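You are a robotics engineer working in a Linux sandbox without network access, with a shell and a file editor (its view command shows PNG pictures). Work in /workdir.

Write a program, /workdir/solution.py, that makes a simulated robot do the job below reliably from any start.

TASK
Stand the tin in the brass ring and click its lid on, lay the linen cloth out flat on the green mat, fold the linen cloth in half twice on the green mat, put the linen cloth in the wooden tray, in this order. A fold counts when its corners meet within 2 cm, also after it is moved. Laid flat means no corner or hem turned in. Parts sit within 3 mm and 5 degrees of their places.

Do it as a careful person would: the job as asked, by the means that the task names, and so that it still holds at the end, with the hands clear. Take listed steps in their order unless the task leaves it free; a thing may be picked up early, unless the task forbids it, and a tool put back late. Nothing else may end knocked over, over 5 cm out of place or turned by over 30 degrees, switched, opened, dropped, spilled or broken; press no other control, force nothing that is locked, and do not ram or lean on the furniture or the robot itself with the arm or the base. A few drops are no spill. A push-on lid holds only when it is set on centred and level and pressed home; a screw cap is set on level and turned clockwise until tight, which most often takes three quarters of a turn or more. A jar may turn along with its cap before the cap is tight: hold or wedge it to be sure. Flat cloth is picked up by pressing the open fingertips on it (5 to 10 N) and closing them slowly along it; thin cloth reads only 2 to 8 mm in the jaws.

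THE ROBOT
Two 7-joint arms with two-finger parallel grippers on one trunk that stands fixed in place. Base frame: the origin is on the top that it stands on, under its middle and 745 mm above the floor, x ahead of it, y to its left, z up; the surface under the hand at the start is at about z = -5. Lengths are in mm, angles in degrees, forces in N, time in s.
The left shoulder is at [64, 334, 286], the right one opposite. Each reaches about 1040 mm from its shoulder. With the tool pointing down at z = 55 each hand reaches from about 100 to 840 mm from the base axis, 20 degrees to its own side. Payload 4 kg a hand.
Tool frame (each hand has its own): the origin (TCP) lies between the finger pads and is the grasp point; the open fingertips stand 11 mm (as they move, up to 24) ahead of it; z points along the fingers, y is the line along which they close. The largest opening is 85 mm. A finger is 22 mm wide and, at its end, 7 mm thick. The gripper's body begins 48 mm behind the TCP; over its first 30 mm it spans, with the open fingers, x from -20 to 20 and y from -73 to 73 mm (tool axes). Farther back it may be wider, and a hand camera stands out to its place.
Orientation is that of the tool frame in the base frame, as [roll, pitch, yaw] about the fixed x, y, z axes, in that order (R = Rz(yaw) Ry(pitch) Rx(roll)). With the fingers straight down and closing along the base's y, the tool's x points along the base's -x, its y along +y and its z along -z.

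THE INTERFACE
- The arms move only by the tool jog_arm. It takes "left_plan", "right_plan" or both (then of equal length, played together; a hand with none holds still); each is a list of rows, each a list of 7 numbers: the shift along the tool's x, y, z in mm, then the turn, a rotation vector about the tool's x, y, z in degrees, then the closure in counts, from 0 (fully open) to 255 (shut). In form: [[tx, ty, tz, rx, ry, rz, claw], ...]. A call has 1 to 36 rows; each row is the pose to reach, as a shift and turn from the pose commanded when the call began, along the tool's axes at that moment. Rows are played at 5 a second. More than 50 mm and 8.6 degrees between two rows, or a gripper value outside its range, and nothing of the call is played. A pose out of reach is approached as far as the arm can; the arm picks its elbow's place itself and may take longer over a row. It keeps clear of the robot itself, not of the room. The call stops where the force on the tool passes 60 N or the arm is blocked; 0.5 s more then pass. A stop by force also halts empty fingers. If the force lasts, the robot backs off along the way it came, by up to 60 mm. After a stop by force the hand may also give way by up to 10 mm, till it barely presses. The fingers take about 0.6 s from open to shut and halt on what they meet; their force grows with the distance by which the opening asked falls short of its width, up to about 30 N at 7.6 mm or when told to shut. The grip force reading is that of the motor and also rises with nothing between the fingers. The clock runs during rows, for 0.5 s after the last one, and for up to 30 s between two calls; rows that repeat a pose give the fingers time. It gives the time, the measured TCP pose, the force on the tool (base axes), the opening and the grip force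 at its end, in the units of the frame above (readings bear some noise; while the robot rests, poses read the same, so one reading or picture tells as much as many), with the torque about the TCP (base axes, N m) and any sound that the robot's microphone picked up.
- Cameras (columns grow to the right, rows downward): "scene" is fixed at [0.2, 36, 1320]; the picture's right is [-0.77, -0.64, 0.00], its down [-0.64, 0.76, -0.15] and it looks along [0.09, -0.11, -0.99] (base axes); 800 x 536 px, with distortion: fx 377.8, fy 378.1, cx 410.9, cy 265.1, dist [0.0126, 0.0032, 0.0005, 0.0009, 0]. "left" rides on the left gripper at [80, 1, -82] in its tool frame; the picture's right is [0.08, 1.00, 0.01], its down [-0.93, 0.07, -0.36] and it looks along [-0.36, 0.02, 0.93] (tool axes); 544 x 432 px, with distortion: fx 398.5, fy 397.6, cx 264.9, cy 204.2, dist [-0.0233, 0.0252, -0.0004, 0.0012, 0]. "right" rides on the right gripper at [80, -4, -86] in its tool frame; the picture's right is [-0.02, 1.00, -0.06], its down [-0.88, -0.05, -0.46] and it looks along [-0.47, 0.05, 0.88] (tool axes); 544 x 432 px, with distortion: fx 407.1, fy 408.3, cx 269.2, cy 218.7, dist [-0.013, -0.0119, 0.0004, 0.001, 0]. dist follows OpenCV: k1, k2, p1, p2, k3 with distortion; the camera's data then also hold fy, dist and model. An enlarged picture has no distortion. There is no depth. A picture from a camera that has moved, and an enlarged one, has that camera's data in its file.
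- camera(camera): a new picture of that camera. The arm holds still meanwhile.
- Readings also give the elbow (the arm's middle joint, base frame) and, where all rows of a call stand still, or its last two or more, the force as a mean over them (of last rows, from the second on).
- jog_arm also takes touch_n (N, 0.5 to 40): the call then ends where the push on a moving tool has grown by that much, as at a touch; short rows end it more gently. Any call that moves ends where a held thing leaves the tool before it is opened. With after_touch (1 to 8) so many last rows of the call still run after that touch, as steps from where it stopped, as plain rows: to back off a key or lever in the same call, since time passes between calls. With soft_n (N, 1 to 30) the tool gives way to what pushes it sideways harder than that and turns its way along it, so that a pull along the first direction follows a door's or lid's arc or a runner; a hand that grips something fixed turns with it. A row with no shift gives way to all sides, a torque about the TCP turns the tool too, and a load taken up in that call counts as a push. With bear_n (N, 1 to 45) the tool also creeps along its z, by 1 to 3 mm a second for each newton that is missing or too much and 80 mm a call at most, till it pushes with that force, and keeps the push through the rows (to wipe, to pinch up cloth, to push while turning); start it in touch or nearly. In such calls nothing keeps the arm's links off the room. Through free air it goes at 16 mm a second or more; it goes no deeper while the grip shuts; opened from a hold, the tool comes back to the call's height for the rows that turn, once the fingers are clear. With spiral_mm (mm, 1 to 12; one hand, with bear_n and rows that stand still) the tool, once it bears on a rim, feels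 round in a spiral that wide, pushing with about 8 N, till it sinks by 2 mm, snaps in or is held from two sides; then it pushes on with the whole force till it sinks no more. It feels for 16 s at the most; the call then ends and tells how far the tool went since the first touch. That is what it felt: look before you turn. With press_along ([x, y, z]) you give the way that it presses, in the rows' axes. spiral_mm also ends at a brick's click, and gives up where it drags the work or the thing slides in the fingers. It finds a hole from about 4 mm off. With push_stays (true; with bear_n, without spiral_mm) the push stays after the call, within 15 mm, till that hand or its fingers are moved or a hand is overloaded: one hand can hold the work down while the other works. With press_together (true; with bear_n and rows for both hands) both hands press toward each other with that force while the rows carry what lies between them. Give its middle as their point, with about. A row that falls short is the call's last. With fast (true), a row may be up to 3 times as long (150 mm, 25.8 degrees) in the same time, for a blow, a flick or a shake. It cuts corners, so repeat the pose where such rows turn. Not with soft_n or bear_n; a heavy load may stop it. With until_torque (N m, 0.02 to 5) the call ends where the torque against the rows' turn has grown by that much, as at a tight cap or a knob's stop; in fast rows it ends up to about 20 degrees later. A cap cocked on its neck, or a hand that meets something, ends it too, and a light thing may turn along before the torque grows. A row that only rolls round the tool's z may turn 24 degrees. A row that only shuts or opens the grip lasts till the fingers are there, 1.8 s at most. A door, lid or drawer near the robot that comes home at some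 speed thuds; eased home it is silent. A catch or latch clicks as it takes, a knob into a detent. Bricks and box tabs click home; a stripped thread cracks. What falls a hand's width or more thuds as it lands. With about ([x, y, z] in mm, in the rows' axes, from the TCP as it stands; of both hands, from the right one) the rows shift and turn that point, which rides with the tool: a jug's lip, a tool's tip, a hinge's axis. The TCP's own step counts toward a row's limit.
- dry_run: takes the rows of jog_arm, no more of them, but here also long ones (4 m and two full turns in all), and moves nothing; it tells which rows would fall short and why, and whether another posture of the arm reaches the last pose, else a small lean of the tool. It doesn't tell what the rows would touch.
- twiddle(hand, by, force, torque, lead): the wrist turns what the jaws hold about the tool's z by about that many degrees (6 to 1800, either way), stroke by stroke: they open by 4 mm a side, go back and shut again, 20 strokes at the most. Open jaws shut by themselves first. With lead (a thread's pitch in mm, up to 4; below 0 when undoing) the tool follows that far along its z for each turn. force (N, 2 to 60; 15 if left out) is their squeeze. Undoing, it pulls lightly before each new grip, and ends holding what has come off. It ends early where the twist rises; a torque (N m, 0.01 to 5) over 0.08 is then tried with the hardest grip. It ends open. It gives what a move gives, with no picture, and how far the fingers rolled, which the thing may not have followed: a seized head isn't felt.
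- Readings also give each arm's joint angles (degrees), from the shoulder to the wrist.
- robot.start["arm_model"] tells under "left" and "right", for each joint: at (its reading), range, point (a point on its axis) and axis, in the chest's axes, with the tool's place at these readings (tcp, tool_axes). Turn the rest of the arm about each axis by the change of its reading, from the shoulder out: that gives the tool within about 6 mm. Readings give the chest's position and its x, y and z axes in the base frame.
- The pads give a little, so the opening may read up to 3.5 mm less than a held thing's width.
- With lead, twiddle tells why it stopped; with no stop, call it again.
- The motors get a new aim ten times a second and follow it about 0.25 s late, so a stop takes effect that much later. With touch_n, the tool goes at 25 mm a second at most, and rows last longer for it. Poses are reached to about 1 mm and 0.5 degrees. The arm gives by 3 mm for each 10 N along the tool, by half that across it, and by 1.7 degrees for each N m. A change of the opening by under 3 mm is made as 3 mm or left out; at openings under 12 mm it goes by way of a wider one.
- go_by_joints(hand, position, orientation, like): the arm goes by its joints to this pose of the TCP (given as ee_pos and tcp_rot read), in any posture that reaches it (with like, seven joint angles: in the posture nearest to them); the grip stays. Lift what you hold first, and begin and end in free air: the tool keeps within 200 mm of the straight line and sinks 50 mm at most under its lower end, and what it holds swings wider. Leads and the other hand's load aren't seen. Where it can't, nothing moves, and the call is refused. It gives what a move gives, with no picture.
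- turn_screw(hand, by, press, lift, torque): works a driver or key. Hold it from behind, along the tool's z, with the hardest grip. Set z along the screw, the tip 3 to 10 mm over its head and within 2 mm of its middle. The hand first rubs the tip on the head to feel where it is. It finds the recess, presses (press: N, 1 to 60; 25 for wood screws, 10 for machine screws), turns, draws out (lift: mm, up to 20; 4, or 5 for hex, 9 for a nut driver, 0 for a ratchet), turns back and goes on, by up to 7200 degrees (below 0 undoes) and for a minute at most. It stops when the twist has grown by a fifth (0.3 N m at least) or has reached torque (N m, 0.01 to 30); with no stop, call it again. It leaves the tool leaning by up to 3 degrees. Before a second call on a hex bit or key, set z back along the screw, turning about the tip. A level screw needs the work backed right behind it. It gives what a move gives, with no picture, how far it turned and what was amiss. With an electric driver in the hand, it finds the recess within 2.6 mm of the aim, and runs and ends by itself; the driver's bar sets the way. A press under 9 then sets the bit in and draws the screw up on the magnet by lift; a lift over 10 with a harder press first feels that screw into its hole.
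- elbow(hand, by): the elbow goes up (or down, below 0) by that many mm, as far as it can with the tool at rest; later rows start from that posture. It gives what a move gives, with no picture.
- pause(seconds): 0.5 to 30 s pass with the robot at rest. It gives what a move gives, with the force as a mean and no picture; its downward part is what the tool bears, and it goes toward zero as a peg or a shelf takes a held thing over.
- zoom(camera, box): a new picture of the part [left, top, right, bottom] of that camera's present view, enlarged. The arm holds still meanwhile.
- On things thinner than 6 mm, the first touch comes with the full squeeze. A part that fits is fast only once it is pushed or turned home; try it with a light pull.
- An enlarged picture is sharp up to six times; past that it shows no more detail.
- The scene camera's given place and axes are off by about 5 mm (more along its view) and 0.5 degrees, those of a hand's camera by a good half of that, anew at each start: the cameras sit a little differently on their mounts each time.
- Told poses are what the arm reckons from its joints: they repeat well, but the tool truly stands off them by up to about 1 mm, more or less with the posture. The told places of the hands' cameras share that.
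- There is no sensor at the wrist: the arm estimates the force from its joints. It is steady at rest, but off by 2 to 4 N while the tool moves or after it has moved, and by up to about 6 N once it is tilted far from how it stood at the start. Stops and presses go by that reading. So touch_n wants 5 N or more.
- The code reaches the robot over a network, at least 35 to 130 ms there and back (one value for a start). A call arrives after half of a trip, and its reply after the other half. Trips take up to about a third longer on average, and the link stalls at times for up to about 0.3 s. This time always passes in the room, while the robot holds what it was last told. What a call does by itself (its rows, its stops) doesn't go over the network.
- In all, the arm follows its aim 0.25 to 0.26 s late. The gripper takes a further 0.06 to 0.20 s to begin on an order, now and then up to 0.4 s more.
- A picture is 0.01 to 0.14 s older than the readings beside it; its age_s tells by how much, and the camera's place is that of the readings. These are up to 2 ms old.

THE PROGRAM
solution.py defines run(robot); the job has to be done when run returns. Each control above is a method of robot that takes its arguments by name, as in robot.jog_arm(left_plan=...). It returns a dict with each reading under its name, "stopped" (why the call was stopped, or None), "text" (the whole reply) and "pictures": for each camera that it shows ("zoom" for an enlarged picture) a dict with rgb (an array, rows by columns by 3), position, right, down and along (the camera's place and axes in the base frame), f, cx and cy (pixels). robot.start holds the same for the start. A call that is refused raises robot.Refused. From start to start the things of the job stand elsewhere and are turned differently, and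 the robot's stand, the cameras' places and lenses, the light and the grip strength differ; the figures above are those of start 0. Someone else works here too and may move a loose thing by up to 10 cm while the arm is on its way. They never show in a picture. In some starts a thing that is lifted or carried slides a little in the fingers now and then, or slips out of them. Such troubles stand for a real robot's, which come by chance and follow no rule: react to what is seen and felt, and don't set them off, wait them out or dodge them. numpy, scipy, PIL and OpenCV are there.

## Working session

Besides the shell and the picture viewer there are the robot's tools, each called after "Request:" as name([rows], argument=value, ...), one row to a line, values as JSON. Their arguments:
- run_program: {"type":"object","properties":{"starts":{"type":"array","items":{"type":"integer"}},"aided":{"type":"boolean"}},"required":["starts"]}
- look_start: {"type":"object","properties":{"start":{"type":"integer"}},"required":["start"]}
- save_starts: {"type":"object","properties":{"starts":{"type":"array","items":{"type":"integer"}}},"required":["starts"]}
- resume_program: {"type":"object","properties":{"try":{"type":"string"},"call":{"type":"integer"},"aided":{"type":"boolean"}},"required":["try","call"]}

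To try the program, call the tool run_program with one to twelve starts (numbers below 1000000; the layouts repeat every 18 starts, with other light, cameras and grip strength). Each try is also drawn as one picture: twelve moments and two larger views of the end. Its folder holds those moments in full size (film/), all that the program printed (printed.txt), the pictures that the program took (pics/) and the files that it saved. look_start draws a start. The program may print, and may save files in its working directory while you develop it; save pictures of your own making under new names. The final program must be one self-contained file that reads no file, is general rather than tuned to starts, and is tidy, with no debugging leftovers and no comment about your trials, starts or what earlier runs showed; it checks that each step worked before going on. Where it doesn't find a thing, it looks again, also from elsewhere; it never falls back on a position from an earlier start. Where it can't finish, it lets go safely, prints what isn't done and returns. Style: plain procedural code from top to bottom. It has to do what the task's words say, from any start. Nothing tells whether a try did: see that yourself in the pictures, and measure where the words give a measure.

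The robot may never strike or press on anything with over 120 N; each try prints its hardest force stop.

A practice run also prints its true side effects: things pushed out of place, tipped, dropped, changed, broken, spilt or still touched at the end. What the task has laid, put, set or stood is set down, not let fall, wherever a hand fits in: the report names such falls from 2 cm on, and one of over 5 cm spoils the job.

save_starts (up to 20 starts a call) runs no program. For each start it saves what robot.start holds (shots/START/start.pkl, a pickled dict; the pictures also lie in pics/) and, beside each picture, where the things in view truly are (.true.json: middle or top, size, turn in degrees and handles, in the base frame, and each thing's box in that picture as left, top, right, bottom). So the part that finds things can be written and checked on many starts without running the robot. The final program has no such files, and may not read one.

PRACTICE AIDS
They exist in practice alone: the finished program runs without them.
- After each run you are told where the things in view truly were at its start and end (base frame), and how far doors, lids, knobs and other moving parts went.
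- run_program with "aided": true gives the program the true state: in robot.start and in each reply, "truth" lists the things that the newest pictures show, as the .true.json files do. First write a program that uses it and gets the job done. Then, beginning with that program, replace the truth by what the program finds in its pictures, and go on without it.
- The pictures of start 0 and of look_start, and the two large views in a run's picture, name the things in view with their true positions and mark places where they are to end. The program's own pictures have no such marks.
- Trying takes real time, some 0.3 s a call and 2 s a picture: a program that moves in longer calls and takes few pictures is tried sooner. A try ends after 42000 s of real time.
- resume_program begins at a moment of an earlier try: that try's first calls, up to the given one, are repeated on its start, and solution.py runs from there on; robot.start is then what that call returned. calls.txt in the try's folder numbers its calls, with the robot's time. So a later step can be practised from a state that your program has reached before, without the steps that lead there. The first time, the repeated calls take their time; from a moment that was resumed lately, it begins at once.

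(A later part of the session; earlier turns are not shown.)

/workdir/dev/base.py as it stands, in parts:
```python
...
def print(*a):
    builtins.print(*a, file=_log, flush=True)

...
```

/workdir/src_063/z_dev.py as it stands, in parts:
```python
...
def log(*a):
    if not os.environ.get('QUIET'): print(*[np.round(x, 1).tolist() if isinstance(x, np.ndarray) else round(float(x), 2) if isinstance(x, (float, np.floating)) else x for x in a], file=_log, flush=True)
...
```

```bash
cd /workdir/dev && cat t26.py; cat t25.py; cat t24.py; cat ed.py; cat b.sh; ls
```

```text
import os; os.environ['QUIET']='1'
from lib import *
import re
A=[]
for r in sum([sorted(glob.glob(f'/workdir/runs/{p}_*')) for p in sys.argv[1].split(',')],[]):
    L=open(r+'/log.txt').read().split('\n')
    for i,l in enumerate(L):
        if l.startswith(sys.argv[2]):
            n=int([x for x in L[i:] if x.startswith('  snap')][0].split()[1])
            d=load(f'{r}/snap{n:02d}.pkl'); c=find_cloth(d['pic'],1)
            if c is None or not truth('linen cloth'): continue
            rear,front=ends_of(four_sides(c)[0]); E=S['table edge']
            places = [spot(corner @ S['u'] - SIDE[hand] * INSET, E + OVERHANG) for hand, corner in zip(HANDS, front)]
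            m = np.array([OVERHANG + hem_beyond(c['picture'], xy, S['v'], 22) for xy in places])
            ln=S['side']/(1 if sys.argv[2]=='FOLD1' else 2)
            p=rear@S['v']-S['front']-E+ln
            P=np.array([uv(x) for x in truth('linen cloth')['own_corners']],float); P=P[np.argsort(P[:,1])][(2 if sys.argv[2]=='FOLD1' else 0):]
            arc=np.hypot(P[:,1]-E,np.minimum(P[:,2],0))
            print(r[-12:].replace('_start','/')[-7:],'meas',m,'pred',p.round(),'true arc',arc.round(),'plan',(P[:,1]-E).round(),'z',P[:,2], 'E %.0f'%E)
            A.append([m[0],p[0],arc.mean(),(P[:,1]-E).max()])
A=np.array(A)
for nm,x in (('meas-arc',A[:,0]-A[:,2]),('pred-arc',A[:,1]-A[:,2]),('mean-arc',A[:,:2].mean(1)-A[:,2]),('meas-plan',A[:,0]-A[:,3])): print(nm,np.median(x).round(1),np.std(x).round(1))
import os; os.environ['QUIET']='1'
from lib import *
import re
out=[];ims=[]
for r in sum([sorted(glob.glob(f'/workdir/runs/{p}_*')) for p in sys.argv[1].split(',')],[]):
    L=open(r+'/log.txt').read().split('\n')
    for i,l in enumerate(L):
        if l.startswith('FOLD2'):
            n=int([x for x in L[i:] if x.startswith('  snap')][0].split()[1])
            d=load(f'{r}/snap{n:02d}.pkl'); c=_fc(mat_view(d['pic'])) if False else find_cloth(d['pic'],1)
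            if c is None: continue
            k,w,b=four_sides(c); rear,front=ends_of(k); h=S['side']/2
            prev=lambda s:[x for x in L[:i] if x.startswith(s)][-1:]
            tl=[int(x) for x in re.findall(r"': (\d+)",prev('tilts')[0])[:2]]
            oh=[round(float(x)) for x in re.findall(r"\(([\d.]+)\)",''.join(prev('overhangs')))]
            st=c['stripes'][grown(c['mask'],-10)]; order=abs(st.sum())/np.abs(st).sum()
            wr=re.search(r' w (\S+)',prev('taken r')[0])[1]
            s='%s tilt %2d,%2d oh %s wr %4s %-22s left %3.0f right %3.0f rear %3.0f front %3.0f w%.0f b%.0f G%-3s order %.2f'%(r[-12:].replace('_start','/')[-7:],*tl,oh,wr,''.join(prev('NOTE shift'))[5:],length(rear[0]-front[0])-h,length(rear[1]-front[1])-h,length(rear[0]-rear[1])-h,length(front[0]-front[1])-h,w,b.max(),log_gap(True),order)
            t=np.arange(-115,115,.6); grid=k.mean(0)+t[None,:,None]*-S['u']+t[:,None,None]*-S['v']
            col,_=sample(d['pic'],grid,S['z0']+6); im=np.exp(col)-8; im=np.uint8(np.clip(im/np.percentile(im,97)*245,0,255))[...,::-1].copy()
            cv2.putText(im,s[:18]+' G%s'%log_gap(True),(2,12),0,.42,(0,0,255),1)
            out.append((tl[1],s,im))
out.sort(key=lambda x:x[0])
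for _,s,_ in out: print(s)
montage([o[2] for o in out][:20],5,'/workdir/out/m1.png')
import glob,re,sys
import numpy as np
rows=[]
for r in sum([sorted(glob.glob(f'/workdir/runs/{p}_*')) for p in sys.argv[1].split(',')],[]):
    L=open(r+'/log.txt').read().split('\n'); cur=None
    for i,l in enumerate(L):
        if l.startswith('FOLD1'): cur=dict(r=r[-12:].replace('_start','/'),notes=[],w=[],top=[]); rows.append(cur)
        if cur is None: continue
        if l.startswith('NOTE excess'):
            m=re.match(r'NOTE excess (\[.*\]) wavy (\S+) blunt (\S+) gap (\S+)',l)
            top=[x for x in L[:i] if x.startswith('CLOTH')][-1].split()[3]
            cur['notes'].append((eval(m[1]),int(m[2]),int(m[3]),m[4],top))
        if l.startswith('tilts') and 'tilts' not in cur: cur['tilts']=re.findall(r"': (\d+)",l)[:2]
        if l.startswith('overhangs') and 'oh' not in cur:
            cur['oh']=re.findall(r"\(([\d.]+)\)",l); c=eval([x for x in L[:i] if x.startswith('CLOTH')][-1].split(' ',4)[4]); c=sorted(c,key=lambda p:p[1])[2:]; cur['droop']=[p[2] for p in c]
        if l.startswith('taken'): cur['w'].append(re.search(r' w (\S+)',l)[1])
        if l.startswith('NOTE shift'): cur['shift']=l[11:]
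        if l.startswith('MISHAP'): cur['m']=l[7:30]; cur=None
for c in rows:
    n=c['notes']; f=lambda x:'%3d..%2d w%-2d b%-2d t%-2s G%-3s'%(min(x[0]),max(x[0]),x[1],x[2],x[4],x[3])
    sq=[x for x in n if len(x[0])==4]
    print(c['r'][-7:],'%-6s'%','.join(c.get('tilts',[])),'%-10s'%','.join(c.get('oh',[])),'%-10s'%c.get('droop',''),'%-16s'%' '.join(c['w']),f(n[0]) if n else '','| %-15s'%c.get('shift',''),' | '.join(map(f,sq)),c.get('m',''))
def sub(f, a, b, n=1):
    f='/workdir/src/'+f+'.py'; s=open(f).read(); assert s.count(a)>=1, (f,a); open(f,'w').write(s.replace(a,b,n))

def between(f,a,b,new):
    f='/workdir/src/'+f+'.py'; s=open(f).read(); i=s.index(a); j=s.index(b,i) if b else len(s); open(f,'w').write(s[:i]+new+s[j:])
#!/bin/sh
# usage: b.sh xN state args
cd /workdir; (cat src/*.py; echo "STATE='/workdir/runs/$2.pkl'; ARGS=($3,)"; cat dev/$1.py dev/guard.py) > solution.py
aid.py
b.sh
base.py
cl.py
cl2.py
cl_view.py
crop.py
e.py
e1.py
e10.py
e11.py
e12.py
e13.py
e14.py
e15.py
e16.py
e17.py
e2.py
e3.py
e4.py
e5.py
e6.py
e7.py
e8.py
e9.py
ed.py
fin.sh
final.py
fl.py
flats.pkl
flatv.py
folds.py
geo.py
geo2.py
geo3.py
geo4.py
guard.py
kink.py
lay.py
lays.py
lib.py
m1.py
m2.py
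mont.py
multi.py
p1.py
pr.py
raw.py
raw2.py
seq.py
sh2.py
sh3.py
short.sh
show.py
snaps.py
stack.py
sum.sh
t1.py
t10.py
t11.py
t12.py
t13.py
t14.py
t15.py
t16.py
t17.py
t18.py
t19.py
t2.py
t20.py
t21.py
t22.py
t23.py
t24.py
t25.py
t26.py
t27.py
t28.py
t29.py
t3.py
t4.py
t5.py
t6.py
t7.py
t8.py
t9.py
tab.py
tab2.py
vis.py
x1.py
x10.py
x11.py
x12.py
x13.py
x14.py
x15.py
x16.py
x17.py
x18.py
x19.py
x2.py
x20.py
x21.py
x22.py
x23.py
x24.py
x25.py
x3.py
x4.py
x5.py
x6.py
x7.py
x8.py
x9.py
zo.py
```

```bash
cd /workdir/dev && python3 t24.py 052,053,055,058,063 2>&1 | tail -70; ls ../runs | tail -40
```

```text
052/101 60,34  26.34547127723937,21.55244927398155 [-7, -1]   2.1 2.1 3.2 6.1   -1.. 3 w3  b1  t10 G6   |                  -3.. 1 w2  b3  t13 G9   |  -5..-3 w3  b2  t18 G9   
052/102 60,44  24.02213747042748,24.4349522252449 [1, -4]    1.9 3.1 2.9 4.1   -1.. 3 w2  b3  t16 G32  |                   1.. 4 w3  b7  t18 G34  |  -5.. 1 w2  b3  t21 G31  
052/107 34,16  24.460214895730928,15.818020827825535 [-1, -6]   1.6 3.2 1.6 3.5   -1.. 2 w4  b4  t11 G8   |                  -1.. 8 w4  b4  t17 G32  | -24..-14 w12 b8  t42 G57  
/052/91 60,30  24.589311211832637,23.07628236825383 [0, -2]    2.3 4.0 4.0 5.7   -1.. 2 w2  b4  t12 G9   |                  -2.. 2 w2  b3  t14 G9   |  -2.. 2 w2  b2  t18 G12  
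/052/92                                                -8..-2 w10 b6  t28 G26  |                  the end of the cloth do
/052/93 60,14  43.67131898904495 [0, 2]     2.0 4.7           -2..-2 w4  b4  t14 G7   |                   3..12 w12 b8  t17 G23  the folded cloth does n
/052/94 60,33  21.586220783502142,25.659168484881548 [0, -8]    2.4 4.1 4.1 6.8   -1.. 3 w3  b3  t14 G10  |                  -2.. 6 w2  b3  t16 G11  |  -1.. 3 w5  b4  t20 G9   
/052/95 60,39  22.81901504582453,25.652555013389417 [-2, -4]   1.9 3.5 3.2 4.8   -1.. 0 w2  b2  t14 G15  |                   0.. 8 w3  b4  t24 G17  |  -3.. 7 w3  b3  t24 G21  
/052/96 60,20  21.29527842437625,11.759398500396003 [-11, -1]  2.3 2.0 3.1 3.5   -1.. 1 w5  b3  t11 G13  |                  -2.. 6 w4  b3  t17 G18  |  -5.. 3 w3  b4  t25 G19  
/052/97 60,35  25.092370879904024,27.03000594758521 [-10, 3]   1.9 4.0 4.3 6.5    1.. 3 w3  b3  t22 G22  |                   0.. 6 w7  b7  t20 G22  |  -1.. 2 w3  b3  t27 G32  
/052/99 60,34  28.07279389794178,26.106655846871035 [-5, -13]  2.3 5.0 3.3 6.9   -9..-3 w7  b3  t26 G14  |                  -1.. 4 w4  b4  t24 G19  |  -2.. 2 w3  b4  t23 G16  
053/111                                                -9.. 2 w9  b10 t24 G19  |                  the folded cloth's corn
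053/111 60,12  27.5,31.0  [-2, -4]   2.9 4.3           -1.. 1 w5  b4  t18 G12  | -11.5           -10..14 w5  b6  t26 G21  the folded cloth's corn
053/114 60,20  20.0,19.5  [4, 0]     2.4 2.9 4.8 4.0    1.. 3 w3  b3  t16 G10  | -1.5              1..10 w5  b4  t20 G24  |  -1.. 9 w7  b6  t24 G15  
053/121 60,41  26.0,28.0  [2, -3]    2.5 3.2 4.4 4.0   -4..-1 w3  b2  t18 G14  | 2.0               3..10 w4  b5  t25 G12  |   1.. 4 w4  b4  t35 G13  
053/122 60,37  23.5,27.5  [-7, -2]   2.3 4.2 3.4 3.4   -2.. 0 w4  b6  t15 G13  | -2.5              0.. 4 w3  b4  t18 G25  |   0.. 2 w3  b4  t25 G28  
053/123 60,20  26.0,27.5  [-13, -10] 2.7 4.4 3.7 6.8    2.. 3 w4  b3  t14 G9   | 3.5              -2.. 5 w2  b3  t15 G15  |  -1.. 1 w2  b2  t22 G16  
053/124 60,36  28.5,26.0  [-11, -3]  2.1 2.1 2.7 8.1   -2.. 0 w4  b3  t25 G13  | -8.0              1..12 w7  b7  t22 G20  |  -3..11 w6  b7  t26 G16  
055/129 60,13  26.5,21.0  [-47, -32] 2.0 0.0           -5..-3 w3  b3  t16 G19  |                  the cloth slipped out o
055/132 60,18  17.5,29.5  [3, -2]    2.0 1.5           -8..-5 w8  b4  t30 G15  | -17.5 3.0 -2.0    1.. 9 w8  b7  t23 G25  the folded cloth does n
055/132 60,19  13.0,24.0  [10, -1]   2.4 2.0 2.4 4.1   -4..-1 w6  b6  t20 G32  | -3.5 -1.5 0.5    -1.. 9 w8  b8  t33 G33  
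055/133 60,34  27.5,29.5  [0, 2]     1.9 4.5 3.8 4.5   -9..-5 w5  b5  t27 G21  | 5.5 -1.0 -4.0     2.. 7 w2  b5  t25 G23  |   2.. 5 w6  b5  t30 G25  
055/136 60,44  26.0,22.5  [-11, -9]  2.3 4.7           -4..-1 w2  b4  t13 G11  | -2.5 -3.5 1.5    -6..12 w6  b9  t20 G28  the folded cloth's corn
055/136                                               -17..-6 w6  b7  t26 G15  |                  the folded cloth's corn
055/138 60,43  20.0,27.5  [-43, -19] 4.1 2.7           -5.. 2 w6  b1  t15 G25  | -12.5 -16.5 15.5 -18..30 w9  b14 t34 G90  the folded cloth's corn
055/140 60,38  16.5,19.0  [-16, -29] 2.7 2.7           -2.. 4 w4  b4  t12 G18  | -7.5 -8.5 -0.5  -17..10 w3  b5  t29 G46  the folded cloth's corn
055/142 60,36  26.5,25.5  [-8, -4]   2.7 3.2           -5..-4 w4  b2  t23 G9   | -1.5 -5.0 0.0    -8.. 9 w6  b8  t24 G30  the folded cloth does n
055/142 60,36  27.0,26.0  [1, 1]     2.7 3.2 2.7 3.5   -4..-1 w3  b5  t15 G8   | 2.5 -1.5 -3.0    -2.. 9 w6  b7  t35 G13  |   0..11 w2  b4  t29 G11  
055/143                                                -4.. 2 w14 b16 t19 G19  |                  the folded cloth's corn
055/143                                                -5..-1 w12 b12 t19 G27  |                  the folded cloth's corn
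063/144 60,24  22.0,26.0  [-3, 4]    2.0 2.0           -7.. 7 w7  b8  t20 G13  | -10.0 -16.5 7.5   2.. 7 w7  b11 t27 G19  the folded cloth's corn
063/144 60,24  20.0,26.5  [-7, -1]   2.0 2.8 2.4 5.2   -3.. 0 w4  b3  t17 G12  | -0.5 -8.0 -6.0   -1.. 9 w7  b8  t20 G27  |  -3.. 9 w7  b6  t31 G31  
063/146 60,27  21.0,20.0  [-1, -3]   2.3 2.3 4.9 4.6   -5..-3 w3  b3  t15 G8   | 1.0 -2.0 1.5     -3.. 1 w2  b5  t16 G9   |  -4..-1 w2  b5  t21 G8   
063/147        35.5,27.0  [0, 0]                       -2..-2 w3  b3  t16 G8   |                  the end of the cloth do
063/147 60,13  20.5,25.0  [0, 0]     1.9 1.9           -2.. 0 w3  b4  t14 G7   | -10.0 -17.5 7.5 -12.. 7 w4  b4  t32 G24  the folded cloth's corn
063/150 60,18  27.0,28.5  [7, -2]    2.0 4.4 3.1 2.0   -2..-1 w3  b2  t14 G10  | 0.5 0.0 -2.5     -1.. 5 w3  b3  t22 G12  |  -3.. 2 w2  b3  t21 G9   
063/151 60,34  30.5,27.5  [-15, -4]  2.4 4.5 3.5 7.3   -7..-2 w3  b2  t21 G15  | -0.5 -4.0 -3.0    0.. 2 w2  b4  t22 G13  |  -3.. 1 w3  b3  t25 G11  
063/153 60,34  24.5,19.0  [-11, -13] 2.5 12.3 3.1 6.4  -3..-3 w3  b3  t19 G6   | -4.0 -3.0 -1.0   -3.. 4 w2  b3  t25 G15  |  -5.. 3 w2  b3  t25 G11  
063/155                                                -4.. 2 w10 b10 t20 G17  |                  the folded cloth's corn
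063/155 60,33  24.0,26.5  [-7, -4]   2.5 3.1 3.7 6.5   -4.. 0 w3  b3  t17 G17  | -2.0 -3.0 -2.5   -2.. 5 w3  b5  t16 G14  |  -5.. 0 w3  b4  t18 G10  
063/158 60,38  16.5,18.5  [-16, -12] 2.3 3.5 3.5 7.4   -1.. 0 w3  b3  t12 G8   | -3.0 -0.5 0.0    -1.. 3 w3  b5  t12 G10  | -10.. 4 w3  b5  t19 G9   
063/160 60,37  22.0,21.5  [10, -5]   2.4 2.4 3.6 4.1   -1.. 0 w3  b1  t10 G15  | 3.0 0.5 -0.5     -3.. 5 w2  b3  t18 G10  |  -2.. 3 w1  b4  t18 G12  
063/161 33,16  22.0,19.0  [-23, -19] 2.0 11.9 2.6 3.3  -1.. 2 w2  b3  t11 G8   | -0.5 -1.5 -2.5   -2.. 2 w2  b4  t38 G211 | -11.. 4 w4  b5  t32 G199 
053_start116
053_start118
053_start120
053_start121
053_start122
053_start123
053_start124
053_start125
054_start122
055_start126
055_start128
055_start129
055_start132
055_start133
055_start134
055_start136
055_start138
055_start140
055_start141
055_start142
055_start143
056_start143
057_start143
058_start143
059_start143
060_start143
061_start143
062_start143
063_start144
063_start145
063_start146
063_start147
063_start148
063_start150
063_start151
063_start153
063_start155
063_start158
063_start160
063_start161
```

```bash
cd /workdir/runs && for s in 144 151 155 147 146 150 153 158 160 161; do grep -A3 '^smooth' 063_start$s/log.txt | grep -v snap | grep -v '^--' | cut -c1-220 | sed "s/^/$s /"; done | grep -v CLOTH | awk '{print}' | sed 's/rt [0-9]* //; s/ w [0-9. ]*J/ J/' | head -90
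```

```text
144 smooth [-152, -363] [161, -349]
144 slid r t 386.2 call 166 [365.9, -313.7, 20.7, 228.9, -3.0, -1.1, 255.0] F [-3.4, 4.8, 1.8] J [2, 35, -2, 130, 7, 19, 38]
144 slid l t 386.2 call 166 [152.1, -111.5, 19.9, 48.6, 0.2, -0.3, 255.0] F [1.8, -1.1, 12.2] J [76, 42, -2, 106, 4, 32, 50]
144 smooth [164, -42] [-168, -31]
144 slid l t 423.7 call 180 [291.2, 131.4, 20.8, 228.6, 0.1, -0.3, 255.0] F [0.7, 0.0, 1.6] J [40, 34, 0, 134, -2, 13, -87]
144 slid r t 423.7 call 180 [521.9, -56.3, 20.1, 228.7, 0.3, 0.2, 255.0] F [-1.2, -0.7, 10.1] J [31, 50, 0, 87, 0, 43, 19]
144 smooth [-178, -365] [-168, -32]
144 slid r t 454.9 call 194 [336.3, -336.4, 20.1, 138.8, 0.2, 0.1, 255.0] F [0.6, 3.3, -0.4] J [-2, 33, -1, 138, 3, 9, -42]
144 slid l t 454.9 call 194 [526.3, -108.2, 20.1, 138.6, 0.3, -0.1, 255.0] F [-1.1, 0.2, 9.0] J [43, 61, 0, 60, 0, 59, -2]
144 smooth [169, -42] [153, -357]
144 slid l t 489.7 call 208 [336.1, 140.1, 20.5, 138.7, 0.1, 0.0, 255.0] F [0.3, -1.6, 1.0] J [32, 35, -3, 128, 6, 17, 1]
144 slid r t 489.7 call 208 [152.0, -91.8, 20.1, 138.9, -1.1, -2.8, 255.0] F [-1.5, -2.2, 18.8] J [68, 33, -1, 139, 2, 11, -112]
144 smooth [156, -356] [-172, -367]
144 slid l t 525.7 call 222 [132.7, -110.3, 27.5, 139.6, 2.2, -4.7, 255.0] F [28.3, -27.4, -0.5] J [82, 39, 1, 112, 2, 24, -43]
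144 slid r t 525.7 call 222 [316.7, -277.8, 20.5, 139.6, -4.8, 0.7, 255.0] F [-21.4, 24.9, 20.2] J [8, 33, -2, 136, -2, 15, -48]
144 smooth [-162, -19] [-165, -350]
144 slid l t 664.2 call 271 [573.6, -39.4, 20.2, 138.8, 0.1, -0.1, 255.0] F [-0.4, -2.6, 1.5] J [34, 60, -2, 62, 2, 58, 4]
144 slid r t 664.2 call 271 [381.1, -265.0, 20.0, 138.7, 0.1, 0.2, 255.0] F [-0.8, 0.5, 15.2] J [12, 35, 1, 129, -2, 16, -50]
144 smooth [164, -29] [169, -331]
144 slid l t 946.9 call 386 [347.6, 146.1, 20.4, 138.6, 0.0, 0.0, 255.0] F [-0.7, -2.2, 1.0] J [30, 36, -4, 126, 6, 18, 3]
144 slid r t 946.9 call 386 [149.1, -73.8, 20.0, 138.8, -1.0, -2.7, 255.0] F [0.4, -0.7, 16.3] J [71, 33, 0, 136, -1, 13, -111]
144 smooth [155, -1] [-172, -29]
144 slid l t 985.1 call 400 [325.3, 160.2, 20.2, 228.9, -0.1, -0.1, 255.0] F [1.4, -1.1, 0.9] J [32, 34, 0, 131, -1, 14, -80]
144 slid r t 985.1 call 400 [532.4, -54.5, 20.2, 228.7, 0.3, 0.2, 255.0] F [-1.1, -0.1, 9.9] J [30, 50, 0, 85, 0, 44, 19]
144 smooth [-168, -23] [-154, -337]
144 slid l t 1016.2 call 414 [577.1, -46.1, 20.7, 138.6, 0.1, 0.2, 255.0] F [-0.1, -0.5, 0.9] J [35, 61, -2, 59, 2, 60, 4]
144 slid r t 1016.2 call 414 [371.8, -260.5, 20.2, 138.9, 0.0, 0.4, 255.0] F [-2.6, 3.9, 15.1] J [12, 34, 0, 131, -2, 15, -51]
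144 smooth [-160, -7] [173, -9]
144 slid r t 1051.4 call 428 [583.7, -77.5, 20.2, 228.7, 0.1, -0.1, 255.0] F [-0.9, 1.6, -0.3] J [25, 54, -2, 76, 2, 50, 22]
144 slid l t 1051.4 call 428 [359.8, 117.3, 20.1, 228.6, 0.3, 0.0, 255.0] F [-0.8, 1.2, 15.3] J [36, 37, 2, 122, -2, 21, -82]
144 smooth [169, -334] [172, -7]
144 slid r t 1084.9 call 442 [122.9, -103.6, 20.5, 138.8, -2.5, -5.5, 255.0] F [1.3, 1.7, -0.8] J [73, 33, 0, 140, -4, 13, -110]
144 slid l t 1084.9 call 442 [315.4, 119.5, 20.1, 138.8, -0.1, -0.1, 255.0] F [-0.2, -0.8, 17.4] J [38, 35, -1, 128, 2, 17, 0]
144 smooth [167, -344] [-160, -337]
144 NOTE unreachable
144 smooth [-160, -337] [167, -344]
144 slid r t 1119.5 call 456 [384.3, -295.2, 20.5, 229.0, -3.6, -0.6, 255.0] F [-8.7, 8.2, 2.1] J [4, 36, -3, 126, 5, 22, 38]
144 slid l t 1119.5 call 456 [166.1, -112.6, 20.0, 48.7, 0.5, -0.7, 255.0] F [6.0, -4.7, 10.0] J [75, 43, -2, 106, 4, 31, 51]
144 smooth [-215, -327] [-182, 0]
144 slid r t 1156.3 call 472 [388.8, -333.9, 20.4, 138.9, 0.1, 0.2, 255.0] F [1.7, 1.3, -1.2] J [-2, 35, -1, 129, 1, 16, -41]
144 slid l t 1156.3 call 472 [561.2, -92.2, 20.1, 138.8, 0.2, -0.1, 255.0] F [-1.4, -1.1, 9.8] J [40, 63, 0, 54, 0, 62, 1]
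144 smooth [164, -14] [-167, -20]
144 slid l t 1258.5 call 512 [310.4, 154.7, 20.5, 228.8, 0.1, 0.2, 255.0] F [1.2, 0.2, 2.1] J [35, 34, 0, 133, 0, 13, -83]
144 slid r t 1258.5 call 512 [530.4, -44.6, 20.2, 228.7, 0.1, 0.2, 255.0] F [-1.1, 0.5, 9.8] J [31, 51, 0, 84, 0, 45, 18]
144 smooth [174, -18] [171, -352]
144 slid l t 1292.5 call 526 [348.6, 160.9, 20.6, 138.8, 0.1, 0.1, 255.0] F [0.0, 0.3, 0.3] J [28, 35, -3, 128, 7, 17, 4]
144 slid r t 1292.5 call 526 [154.1, -63.4, 20.1, 138.9, 0.1, 0.2, 255.0] F [-1.0, 1.1, 15.4] J [70, 33, 0, 137, 1, 10, -112]
151 smooth [161, -15] [-172, -26]
151 slid l t 411.8 call 167 [301.0, 119.8, 23.3, 221.8, -0.1, 0.1, 255.0] F [1.3, -0.5, 0.8] J [41, 34, 0, 130, -1, 16, -82]
151 slid r t 411.8 call 167 [491.2, -108.0, 23.5, 221.5, 0.4, 0.0, 255.0] F [-1.3, 0.1, 10.7] J [27, 45, 0, 99, 0, 36, 14]
151 smooth [171, -15] [159, -344]
151 slid l t 450.1 call 183 [341.8, 124.5, 23.6, 131.6, -0.1, -0.2, 255.0] F [0.2, -0.9, -0.2] J [33, 36, -4, 125, 6, 20, 6]
151 slid r t 450.1 call 183 [127.9, -79.5, 23.5, 131.9, -1.0, -2.4, 255.0] F [0.7, -0.8, 17.1] J [73, 32, -1, 139, 2, 12, -124]
151 smooth [-159, -351] [-172, -27]
151 NOTE unreachable
151 smooth [-159, -351] [161, -343]
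151 slid r t 488.4 call 199 [314.5, -344.8, 25.4, 221.8, -11.2, -4.1, 255.0] F [0.6, 1.5, 0.4] J [2, 34, 1, 131, 7, 26, 34]
151 slid l t 488.4 call 199 [118.3, -121.5, 23.2, 41.6, 0.2, -0.4, 255.0] F [2.4, 0.9, 13.4] J [81, 42, -2, 105, 2, 32, 54]
151 smooth [-171, -24] [-176, -348]
151 slid l t 526.2 call 215 [539.6, -112.2, 23.6, 131.7, -0.1, 0.1, 255.0] F [-1.2, -0.9, -0.2] J [42, 63, -1, 55, 1, 62, 6]
151 slid r t 526.2 call 215 [322.4, -313.9, 23.4, 131.9, -2.9, -0.6, 255.0] F [-0.7, 1.6, 17.7] J [5, 32, 2, 138, -3, 13, -49]
151 smooth [153, -345] [-178, -346]
151 slid l t 563.6 call 231 [96.0, -98.2, 28.1, 132.1, 1.2, -2.4, 255.0] F [19.7, -19.5, 0.3] J [86, 39, 1, 112, 1, 26, -39]
151 slid r t 563.6 call 231 [276.0, -299.7, 24.2, 132.4, -7.0, -0.2, 255.0] F [-11.3, 18.8, 18.0] J [7, 32, 0, 142, -3, 13, -51]
151 smooth [161, -15] [162, -352]
151 slid l t 688.5 call 283 [348.3, 115.6, 23.8, 131.8, 0.0, 0.0, 255.0] F [0.6, 0.6, 0.6] J [34, 36, -4, 123, 6, 21, 6]
151 slid r t 688.5 call 283 [126.4, -79.2, 23.5, 131.8, -0.7, -2.5, 255.0] F [2.9, 1.4, 15.1] J [75, 32, 0, 139, -1, 12, -122]
151 smooth [-168, -345] [164, -351]
151 slid r t 727.2 call 299 [325.1, -347.3, 25.5, 221.8, -11.4, -3.9, 255.0] F [-0.2, 1.8, 0.0] J [2, 35, 1, 129, 7, 27, 36]
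151 slid l t 727.2 call 299 [119.2, -131.1, 23.4, 41.6, 0.1, -0.2, 255.0] F [1.8, 2.5, 13.1] J [81, 43, -2, 103, 2, 34, 54]
155 smooth [-156, -359] [155, -341]
155 slid r t 416.7 call 173 [333.4, -394.3, 16.6, 128.7, -9.5, -0.6, 255.0] F [-5.2, 7.4, 2.9] J [-10, 36, 2, 129, 4, 24, -44]
155 slid l t 416.7 call 173 [165.2, -159.0, 15.7, 128.5, 0.4, -0.7, 255.0] F [3.6, -4.2, 8.7] J [77, 47, -1, 96, 1, 37, -28]
155 smooth [148, -54] [106, -364]
155 NOTE unreachable
155 smooth [-222, -359] [-181, -29]
155 slid r t 454.0 call 189 [327.2, -444.3, 16.0, 128.5, 0.0, 0.3, 255.0] F [-0.3, -1.1, 0.7] J [-25, 34, -2, 136, 4, 10, -32]
155 slid l t 454.0 call 189 [535.2, -232.0, 15.9, 128.8, 1.7, -2.4, 255.0] F [-0.5, 0.4, 6.8] J [49, 77, -1, 22, 1, 77, 2]
155 smooth [107, -363] [149, -54]
155 NOTE unreachable
155 smooth [149, -54] [-181, -29]
155 slid l t 492.8 call 205 [335.1, 36.4, 15.9, 218.6, 0.0, -0.2, 255.0] F [0.2, -0.5, 0.5] J [47, 40, 1, 115, -1, 25, -84]
155 slid r t 492.8 call 205 [537.3, -181.8, 15.9, 218.5, -0.1, 0.1, 255.0] F [-1.0, -3.0, 12.1] J [17, 47, 0, 95, 0, 38, 21]
155 smooth [104, -364] [-217, -367]
155 NOTE unreachable
155 square 32.95
155 slid r t 524.4 call 221 [182.6, -188.8, 17.4, 218.4, -10.1, -11.0, 255.0] F [4.8, -1.0, 15.5] J [48, 35, -1, 140, 1, 19, -11]
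155 smooth [-167, -31] [-157, -325]
155 slid l t 846.2 call 350 [577.2, -173.6, 15.6, 128.6, -0.2, -0.3, 255.0] F [0.8, -0.5, -0.4] J [44, 78, -3, 21, 2, 81, 7]
155 slid r t 846.2 call 350 [344.1, -349.8, 14.9, 128.9, -2.2, 0.2, 255.0] F [3.4, 2.5, 12.5] J [-4, 34, 0, 135, -2, 13, -45]
```

```bash
cd /workdir/runs && grep -n -B6 -A8 'slid l t 525.7' 063_start144/log.txt | cut -c1-260; grep -n -B4 -A7 'slid l t 563.6' 063_start151/log.txt | cut -c1-260; sed -n '214,226p' 063_start144/calls.txt | cut -c1-250; ls 063_start144 063_start144/film | head -100 | tr '\n' ' '
```

```text
139-slid r t 489.7 rt 787 call 208 [152.0, -91.8, 20.1, 138.9, -1.1, -2.8, 255.0] F [-1.5, -2.2, 18.8] w 0.0 33.1 J [68, 33, -1, 139, 2, 11, -112]
140-  snap 31 cloth call 214 t 504.4
141-CLOTH 0.93 top 10 [[147, -355, 4], [-171, -362, 0], [-173, -37, 2], [152, -24, 2]]
142-   true [331.0, 318.0, 325.0, 325.0] skew 17 z [2.0, 4.0, 0.0, 2.0]
143-   seen [335.0, 323.0, 329.0, 328.0] skew 22 14 wavy 8.0 blunt 5.3 hidden 0 [[163, -23], [156, -356], [-172, -367], [-171, -35]]
144-smooth [156, -356] [-172, -367]
145:slid l t 525.7 rt 830 call 222 [132.7, -110.3, 27.5, 139.6, 2.2, -4.7, 255.0] F [28.3, -27.4, -0.5] w 0.0 31.0 J [82, 39, 1, 112, 2, 24, -43]
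146-slid r t 525.7 rt 830 call 222 [316.7, -277.8, 20.5, 139.6, -4.8, 0.7, 255.0] F [-21.4, 24.9, 20.2] w 0.0 32.3 J [8, 33, -2, 136, -2, 15, -48]
147-  snap 32 cloth call 228 t 539.3
148-CLOTH 0.61 top 34 [[-95, -190, 1], [-166, -417, 0], [-150, -90, 1], [180, -125, 4]]
149-   seen [1.0, 457.0, 332.0, 335.0] skew 160 122 wavy 24.8 blunt 30.7 hidden 0 [[184, -116], [175, -170], [-170, -462], [-148, -83]]
150-pair 4.29 3.53 [-152, -89] [-167, -420] 0.71 0.31 87.4 0.0 0.0
151-down l t 560.0 rt 867 call 235 [491.0, -98.9, 18.7, 51.4, 0.0, -0.1, 129.0] F [1.3, 0.0, 3.4] w 42.0 0.3 J [44, 57, -1, 69, 1, 54, 83]
152-down r t 560.0 rt 867 call 235 [310.0, -323.9, 19.2, 51.0, -3.8, -4.7, 129.0] F [-0.6, 1.0, 0.8] w 42.4 0.0 J [10, 33, 5, 139, 8, 12, -142]
153-pinch l t 581.5 rt 931 call 236 [491.1, -98.9, 20.5, 51.4, 0.1, -0.3, 255.0] F [1.0, -0.3, 4.2] w 2.0 40.8 J [44, 57, -1, 69, 1, 54, 83]
148-CLOTH 0.95 top 9 [[-169, -11, 0], [-175, -343, 2], [150, -344, 0], [158, -15, 9]]
149-   true [329.0, 325.0, 333.0, 327.0] skew 6 z [9.0, 0.0, 2.0, 0.0]
150-   seen [333.0, 327.0, 334.0, 330.0] skew 14 1 wavy 5.2 blunt 4.4 hidden 0 [[166, -16], [153, -345], [-178, -346], [-169, -13]]
151-smooth [153, -345] [-178, -346]
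152:slid l t 563.6 rt 822 call 231 [96.0, -98.2, 28.1, 132.1, 1.2, -2.4, 255.0] F [19.7, -19.5, 0.3] w 0.0 24.7 J [86, 39, 1, 112, 1, 26, -39]
153-slid r t 563.6 rt 822 call 231 [276.0, -299.7, 24.2, 132.4, -7.0, -0.2, 255.0] F [-11.3, 18.8, 18.0] w 0.0 24.0 J [7, 32, 0, 142, -3, 13, -51]
154-  snap 37 cloth call 237 t 577.6
155-  snap 38 cloth call 239 t 580.1
156-CLOTH 0.74 top 38 [[-157, -80, 0], [-58, -371, 0], [215, -266, 3], [172, -66, 9]]
157-   seen [248.0, 321.0, 246.0, 334.0] skew -38 -34 wavy 30.2 blunt 12.0 hidden 0 [[171, -66], [202, -300], [-102, -354], [-174, -81]]
158-pair 3.75 3.27 [175, -66] [-158, -79] 0.02 0.88 2.26 0.0 0.0
159-down l t 595.7 rt 857 call 246 [261.4, 63.6, 22.1, 129.6, -0.1, -0.3, 129.0] F [0.7, 2.2, 2.2] w 42.0 0.0 J [52, 35, -1, 128, 1, 17, -3]
214 504.5 s camera
215 508.7 s go_by_joints
216 510.0 s jog_arm
217 515.0 s go_by_joints
218 516.4 s jog_arm
219 517.9 s jog_arm
220 519.8 s jog_arm
221 521.5 s jog_arm
222 525.7 s jog_arm
223 527.5 s jog_arm
224 532.8 s go_by_joints
225 534.0 s jog_arm
226 538.0 s go_by_joints
063_start144: calls.txt film film.png log.txt pics printed.txt snap01.pkl snap02.pkl snap03.pkl snap04.pkl snap05.pkl snap06.pkl snap07.pkl snap08.pkl snap09.pkl snap10.pkl snap11.pkl snap12.pkl snap13.pkl snap14.pkl snap15.pkl snap16.pkl snap17.pkl snap18.pkl snap19.pkl snap20.pkl snap21.pkl snap22.pkl snap23.pkl snap24.pkl snap25.pkl snap26.pkl snap27.pkl snap28.pkl snap29.pkl snap30.pkl snap31.pkl snap32.pkl snap33.pkl snap34.pkl snap35.pkl snap36.pkl snap37.pkl snap38.pkl snap39.pkl snap40.pkl snap41.pkl snap42.pkl snap43.pkl snap44.pkl snap45.pkl snap46.pkl snap47.pkl snap48.pkl snap49.pkl snap50.pkl snap51.pkl snap52.pkl snap53.pkl snap54.pkl snap55.pkl snap56.pkl snap57.pkl snap58.pkl snap59.pkl snap60.pkl snap61.pkl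 snap62.pkl snap63.pkl snap64.pkl solution.py  063_start144/film: 00_0s.png 01_57s.png 02_101s.png 03_164s.png 04_262s.png 05_365s.png 06_582s.png 07_758s.png 08_947s.png 09_1168s.png 10_1369s.png 11_1551s.png 
```

```bash
cd /workdir/dev && cat > t30.py <<'E'
import glob,re,sys
import numpy as np
for r in sum([sorted(glob.glob(f'/workdir/runs/{p}_*')) for p in sys.argv[1].split(',')],[]):
    L=open(r+'/log.txt').read().split('\n')
    for i,l in enumerate(L):
        if l.startswith('smooth') and 'unreach' not in L[i+1]:
            a,b=[eval(x) for x in re.findall(r'\[.*?\]',l)]
            sl=[x for x in L[i:i+6] if x.startswith('slid')][:2]
            if len(sl)<2: continue
            P=[np.array(eval(re.findall(r'\[.*?\]',x)[0])) for x in sl]; F=[np.array(eval(re.findall(r'\[.*?\]',x)[1])) for x in sl]
            d=P[1][:2]-P[0][:2]; n=np.linalg.norm(d); d/=n
            ang=(P[0][3]-np.degrees(np.arctan2(d[1],d[0]))+180)%360-180
            before=[x for x in L[:i] if x.startswith('   seen')][-1]; after=[x for x in L[i:] if x.startswith('   seen')][:1]
            f=lambda s:re.sub(r'\.0\b|,','',s[8:s.index(' hidden')]).replace('wavy ','w').replace('blunt ','b').replace('skew','s')
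            print(r[-3:],sl[0][5],'%-12s'%a,'apart %.0f ang %4.0f lean %4.0f pull %3.0f Fz %4.1f'%(n,ang,P[0][4:6]@d,F[0][:2]@d,F[0][2]),f(before),'->',f(after[0]) if after else '')
E
python3 t30.py 063
```

```text
144 r [-152, -363] apart 294 ang   92 lean    1 pull   6 Fz  1.8 [328 302 328 327] s 12 -5 w11.1 b9.3 -> [316 328 325 322] s 13 0 w12 b8
144 l [164, -42]   apart 297 ang  -92 lean    0 pull   1 Fz  1.6 [316 328 325 322] s 13 0 w12 b8 -> [318 326 323 336] s 19 8 w7.2 b7
144 r [-178, -365] apart 297 ang   89 lean    0 pull   3 Fz -0.4 [318 326 323 336] s 19 8 w7.2 b7 -> [319 326 337 332] s 21 13 w6.9 b4.1
144 l [169, -42]   apart 296 ang  -93 lean   -0 pull   1 Fz  1.0 [319 326 337 332] s 21 13 w6.9 b4.1 -> [335 323 329 328] s 22 14 w8 b5.3
144 l [156, -356]  apart 249 ang -178 lean    5 pull  39 Fz -0.5 [335 323 329 328] s 22 14 w8 b5.3 -> [1 457 332 335] s 160 122 w24.8 b30.7
144 l [-162, -19]  apart 297 ang  -91 lean    0 pull   2 Fz  1.5 [335 333 325 330] s -7 -2 w4.2 b4.8 -> [332 332 329 330] s -9 -6 w4.4 b4.2
144 l [164, -29]   apart 296 ang  -89 lean    0 pull   2 Fz  1.0 [296 320 322 318] s 2 12 w12.6 b6.2 -> [328 319 321 316] s 2 12 w10.2 b7
144 l [155, -1]    apart 298 ang  -85 lean    0 pull   2 Fz  0.9 [328 319 321 316] s 2 12 w10.2 b7 -> [322 321 319 333] s 6 15 w8.5 b7.2
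144 l [-168, -23]  apart 297 ang  -88 lean   -0 pull   0 Fz  0.9 [322 321 319 333] s 6 15 w8.5 b7.2 -> [322 326 334 322] s 4 12 w6.4 b5.5
144 r [-160, -7]   apart 297 ang   90 lean   -0 pull   2 Fz -0.3 [322 326 334 322] s 4 12 w6.4 b5.5 -> [322 326 324 336] s 3 11 w6.6 b5.6
144 r [169, -334]  apart 295 ang   90 lean   -6 pull   2 Fz -0.8 [322 326 324 336] s 3 11 w6.6 b5.6 -> [333 324 324 333] s -1 8 w7.9 b5.4
144 r [-160, -337] apart 285 ang   89 lean    2 pull  12 Fz  2.1 [333 324 324 333] s -1 8 w7.9 b5.4 -> [325 330 327 327] s 2 4 w6.9 b5.3
144 r [-215, -327] apart 297 ang   84 lean    0 pull   2 Fz -1.2 [325 330 327 327] s 2 4 w6.9 b5.3 -> [324 327 336 328] s 4 6 w5.4 b5.5
144 l [164, -14]   apart 297 ang  -89 lean   -0 pull   1 Fz  2.1 [333 340 335 329] s 4 7 w4.8 b3.8 -> [328 337 331 337] s 6 8 w4.5 b3.8
144 l [174, -18]   apart 297 ang  -90 lean   -0 pull  -0 Fz  0.3 [328 337 331 337] s 6 8 w4.5 b3.8 -> [333 335 331 333] s 6 9 w4.3 b4.5
146 l [169, -19]   apart 297 ang  -89 lean   -0 pull   3 Fz  0.0 [336 324 335 338] s -3 1 w8.9 b6.8 -> [335 324 333 340] s -3 3 w8.7 b6.3
146 l [171, -19]   apart 297 ang  -91 lean    0 pull   2 Fz  0.4 [335 324 333 340] s -3 3 w8.7 b6.3 -> [336 324 333 339] s -2 4 w8.7 b5.5
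146 r [-163, -355] apart 297 ang   89 lean    2 pull   3 Fz  4.2 [336 324 333 339] s -2 4 w8.7 b5.5 -> [329 330 335 336] s 4 4 w5.3 b4.5
147 r [-167, -353] apart 293 ang   90 lean    0 pull   1 Fz  0.7 [332 317 331 337] s -7 -15 w8 b5.7 -> [321 334 332 334] s 12 2 w6.5 b5.7
147 l [153, -32]   apart 296 ang  -92 lean   -0 pull   0 Fz  2.6 [321 334 332 334] s 12 2 w6.5 b5.7 -> [335 328 327 338] s 8 3 w5.1 b5.7
147 l [-191, -24]  apart 297 ang  -89 lean    0 pull  -0 Fz -0.3 [335 328 327 338] s 8 3 w5.1 b5.7 -> [333 327 334 336] s 8 2 w5.6 b5.7
147 l [152, -20]   apart 296 ang  -90 lean   -3 pull   1 Fz -0.5 [333 327 334 336] s 8 2 w5.6 b5.7 -> [332 328 334 340] s 9 3 w6.2 b4.8
147 l [143, -350]  apart 297 ang   91 lean    0 pull   1 Fz  0.7 [332 328 334 340] s 9 3 w6.2 b4.8 -> [323 338 331 340] s 9 2 w5.8 b4.2
147 r [149, -347]  apart 297 ang   89 lean   -0 pull   0 Fz -0.7 [323 338 331 340] s 9 2 w5.8 b4.2 -> [335 330 331 340] s 4 1 w4.8 b4.4
147 r [-166, -349] apart 296 ang   90 lean    0 pull   1 Fz -0.4 [335 325 335 339] s -2 -5 w4.6 b3.5 -> [333 336 331 338] s 2 0 w4.8 b2.7
147 l [-172, -74]  apart 297 ang  -88 lean   -0 pull  -1 Fz  0.7 [294 322 300 319] s 27 26 w13.5 b14.3 -> [293 318 319 312] s 28 31 w13.5 b18.5
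147 l [164, -53]   apart 296 ang  -90 lean    0 pull  -1 Fz  0.6 [293 318 319 312] s 28 31 w13.5 b18.5 -> [298 323 315 325] s 24 37 w14 b17.4
147 r [164, -357]  apart 296 ang   90 lean   -3 pull  -0 Fz -0.3 [298 323 315 325] s 24 37 w14 b17.4 -> [326 324 312 327] s 4 20 w13.7 b16.7
147 r [-155, -65]  apart 295 ang   90 lean    0 pull   1 Fz -1.2 [326 324 312 327] s 4 20 w13.7 b16.7 -> [327 323 303 337] s 3 19 w19.4 b17.4
147 r [-160, -392] apart 295 ang   91 lean    0 pull  -0 Fz -0.1 [327 323 303 337] s 3 19 w19.4 b17.4 -> [328 329 310 328] s 8 25 w17.4 b16.1
147 l [167, -61]   apart 296 ang  -88 lean   -3 pull   1 Fz  1.9 [328 329 310 328] s 8 25 w17.4 b16.1 -> [325 330 310 336] s 11 28 w17.5 b16.2
147 l [-134, -26]  apart 295 ang  -93 lean   -0 pull  -1 Fz  1.5 [334 332 308 334] s 12 30 w17.1 b16.5 -> [334 330 320 319] s 13 34 w10.7 b19.2
147 r [-126, -16]  apart 296 ang   87 lean    0 pull   1 Fz  0.3 [334 330 320 319] s 13 34 w10.7 b19.2 -> [334 330 302 340] s 17 35 w21.2 b16.9
147 l [155, -19]   apart 296 ang  -90 lean   -3 pull   1 Fz  0.9 [333 330 333 308] s -10 -23 w19.3 b16.8 -> [314 330 333 325] s -6 -26 w11.4 b20.8
147 l [163, -23]   apart 295 ang  -89 lean    0 pull  -1 Fz  2.0 [314 330 333 325] s -6 -26 w11.4 b20.8 -> [335 326 331 310] s -12 -25 w19.9 b17.6
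147 r [171, -352]  apart 297 ang   93 lean    0 pull  -1 Fz -0.1 [335 326 331 310] s -12 -25 w19.9 b17.6 -> [335 328 332 311] s -12 -27 w19.4 b17.8
147 r [-173, -16]  apart 296 ang   90 lean    0 pull   2 Fz -0.3 [335 328 332 311] s -12 -27 w19.4 b17.8 -> [331 327 334 312] s -10 -25 w18.2 b16.1
147 r [-171, -352] apart 296 ang   91 lean    0 pull   2 Fz -0.8 [331 327 334 312] s -10 -25 w18.2 b16.1 -> [330 333 333 308] s -10 -23 w18.2 b15.3
147 r [172, -355]  apart 296 ang   90 lean    0 pull  -1 Fz -0.8 [306 338 337 329] s 14 33 w17.2 b16.7 -> [306 337 336 329] s 13 34 w18.4 b17.7
147 l [172, -29]   apart 298 ang  -91 lean   -0 pull  -1 Fz  1.4 [306 337 336 329] s 13 34 w18.4 b17.7 -> [308 337 336 328] s 14 33 w18 b17.1
147 r [-160, -24]  apart 296 ang   89 lean    0 pull   2 Fz -1.0 [308 337 336 328] s 14 33 w18 b17.1 -> [307 336 335 335] s 11 28 w17.7 b17.3
150 l [167, -8]    apart 296 ang  -87 lean   -3 pull   2 Fz -0.8 [330 314 337 335] s 11 7 w5.7 b7.5 -> [329 314 336 339] s 12 8 w5 b6.3
150 l [168, -9]    apart 296 ang  -91 lean   -0 pull   1 Fz -0.6 [329 314 336 339] s 12 8 w5 b6.3 -> [331 312 334 338] s 11 8 w5.2 b6.1
150 r [-153, -355] apart 296 ang   93 lean    0 pull  -0 Fz  1.3 [331 312 334 338] s 11 8 w5.2 b6.1 -> [327 331 330 335] s 14 10 w3.7 b4.7
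150 r [158, -345]  apart 296 ang   89 lean   -3 pull   2 Fz  1.5 [327 331 330 335] s 14 10 w3.7 b4.7 -> [332 326 331 335] s 14 11 w3.8 b5.3
151 l [161, -15]   apart 297 ang  -88 lean   -0 pull   1 Fz  0.8 [331 323 326 327] s 9 -5 w8.1 b7.6 -> [329 324 325 339] s 16 3 w7.4 b6.3
151 l [171, -15]   apart 296 ang  -92 lean    0 pull   0 Fz -0.2 [329 324 325 339] s 16 3 w7.4 b6.3 -> [337 323 324 335] s 16 4 w7.4 b6.3
151 r [-159, -351] apart 297 ang   90 lean    4 pull   1 Fz  0.4 [337 323 324 335] s 16 4 w7.4 b6.3 -> [332 334 322 332] s 16 3 w8.2 b5
151 l [-171, -24]  apart 296 ang  -91 lean    0 pull   1 Fz -0.2 [332 334 322 332] s 16 3 w8.2 b5 -> [333 327 334 330] s 14 1 w5.2 b4.4
151 l [153, -345]  apart 270 ang -180 lean    3 pull  28 Fz  0.3 [333 327 334 330] s 14 1 w5.2 b4.4 -> [248 321 246 334] s -38 -34 w30.2 b12
151 l [161, -15]   apart 295 ang  -89 lean    0 pull  -1 Fz  0.6 [331 328 333 334] s -14 -21 w6.2 b7.3 -> [339 326 334 335] s -12 -16 w6 b4.8
151 r [-168, -345] apart 299 ang   88 lean    5 pull   1 Fz  0.0 [339 326 334 335] s -12 -16 w6 b4.8 -> [336 331 330 334] s -10 -16 w5.9 b4.8
155 r [-156, -359] apart 289 ang    3 lean    5 pull   9 Fz  2.9 [330 308 326 333] s 30 20 w12.9 b6.3 -> [308 330 323 328] s 38 25 w10.1 b7.6
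155 r [-222, -359] apart 297 ang   83 lean    0 pull  -1 Fz  0.7 [308 330 323 328] s 38 25 w10.1 b7.6 -> [308 330 333 329] s 41 32 w10.2 b3.4
155 l [149, -54]   apart 297 ang  -94 lean    0 pull   1 Fz  0.5 [308 330 333 329] s 41 32 w10.2 b3.4 -> [302 329 333 337] s 42 33 w11.8 b3.9
155 l [-167, -31]  apart 292 ang  -88 lean    0 pull  -0 Fz -0.4 [328 312 297 330] s -1 4 w12.5 b6.3 -> [324 312 246 347] s 42 39 w4.7 b3.9
155 r [-164, -349] apart 298 ang   -1 lean    5 pull  -1 Fz  0.8 [336 325 340 337] s 0 5 w5.7 b5.8 -> [333 337 336 336] s 4 6 w3.4 b4.1
158 r [-160, -345] apart 297 ang   -2 lean    7 pull   2 Fz -0.6 [333 319 338 334] s -11 -10 w7.1 b6.1 -> [330 336 333 333] s -5 -6 w3 b5
158 l [-170, -7]   apart 297 ang  -91 lean    0 pull   1 Fz -0.4 [330 336 333 333] s -5 -6 w3 b5 -> [330 333 334 331] s -3 -5 w4.3 b5.8
158 l [169, -18]   apart 298 ang  -92 lean   -0 pull   2 Fz -0.4 [330 333 334 331] s -3 -5 w4.3 b5.8 -> [328 332 334 336] s -2 -3 w4.1 b5.4
158 l [172, -19]   apart 293 ang  -91 lean    0 pull   0 Fz -0.6 [328 332 334 336] s -2 -3 w4.1 b5.4 -> [336 333 335 334] s 0 -0 w3.8 b4.1
160 l [165, -17]   apart 297 ang  -90 lean    0 pull  -0 Fz  0.3 [335 334 332 328] s -5 2 w6.2 b3.9 -> [330 332 329 338] s -2 5 w6.2 b3.1
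160 l [-159, -19]  apart 296 ang  -91 lean    0 pull   2 Fz  0.2 [330 332 329 338] s -2 5 w6.2 b3.1 -> [330 329 334 336] s -5 3 w8 b3
161 r [-152, -19]  apart 296 ang   87 lean   -0 pull   1 Fz -1.9 [340 340 340 334] s 2 5 w3.8 b5.1 -> [339 340 335 341] s -0 3 w2.7 b5.2
161 l [-154, -19]  apart 297 ang  -93 lean   -2 pull  -1 Fz -0.9 [339 340 335 341] s -0 3 w2.7 b5.2 -> [338 339 340 338] s -1 1 w2.4 b3.6
```

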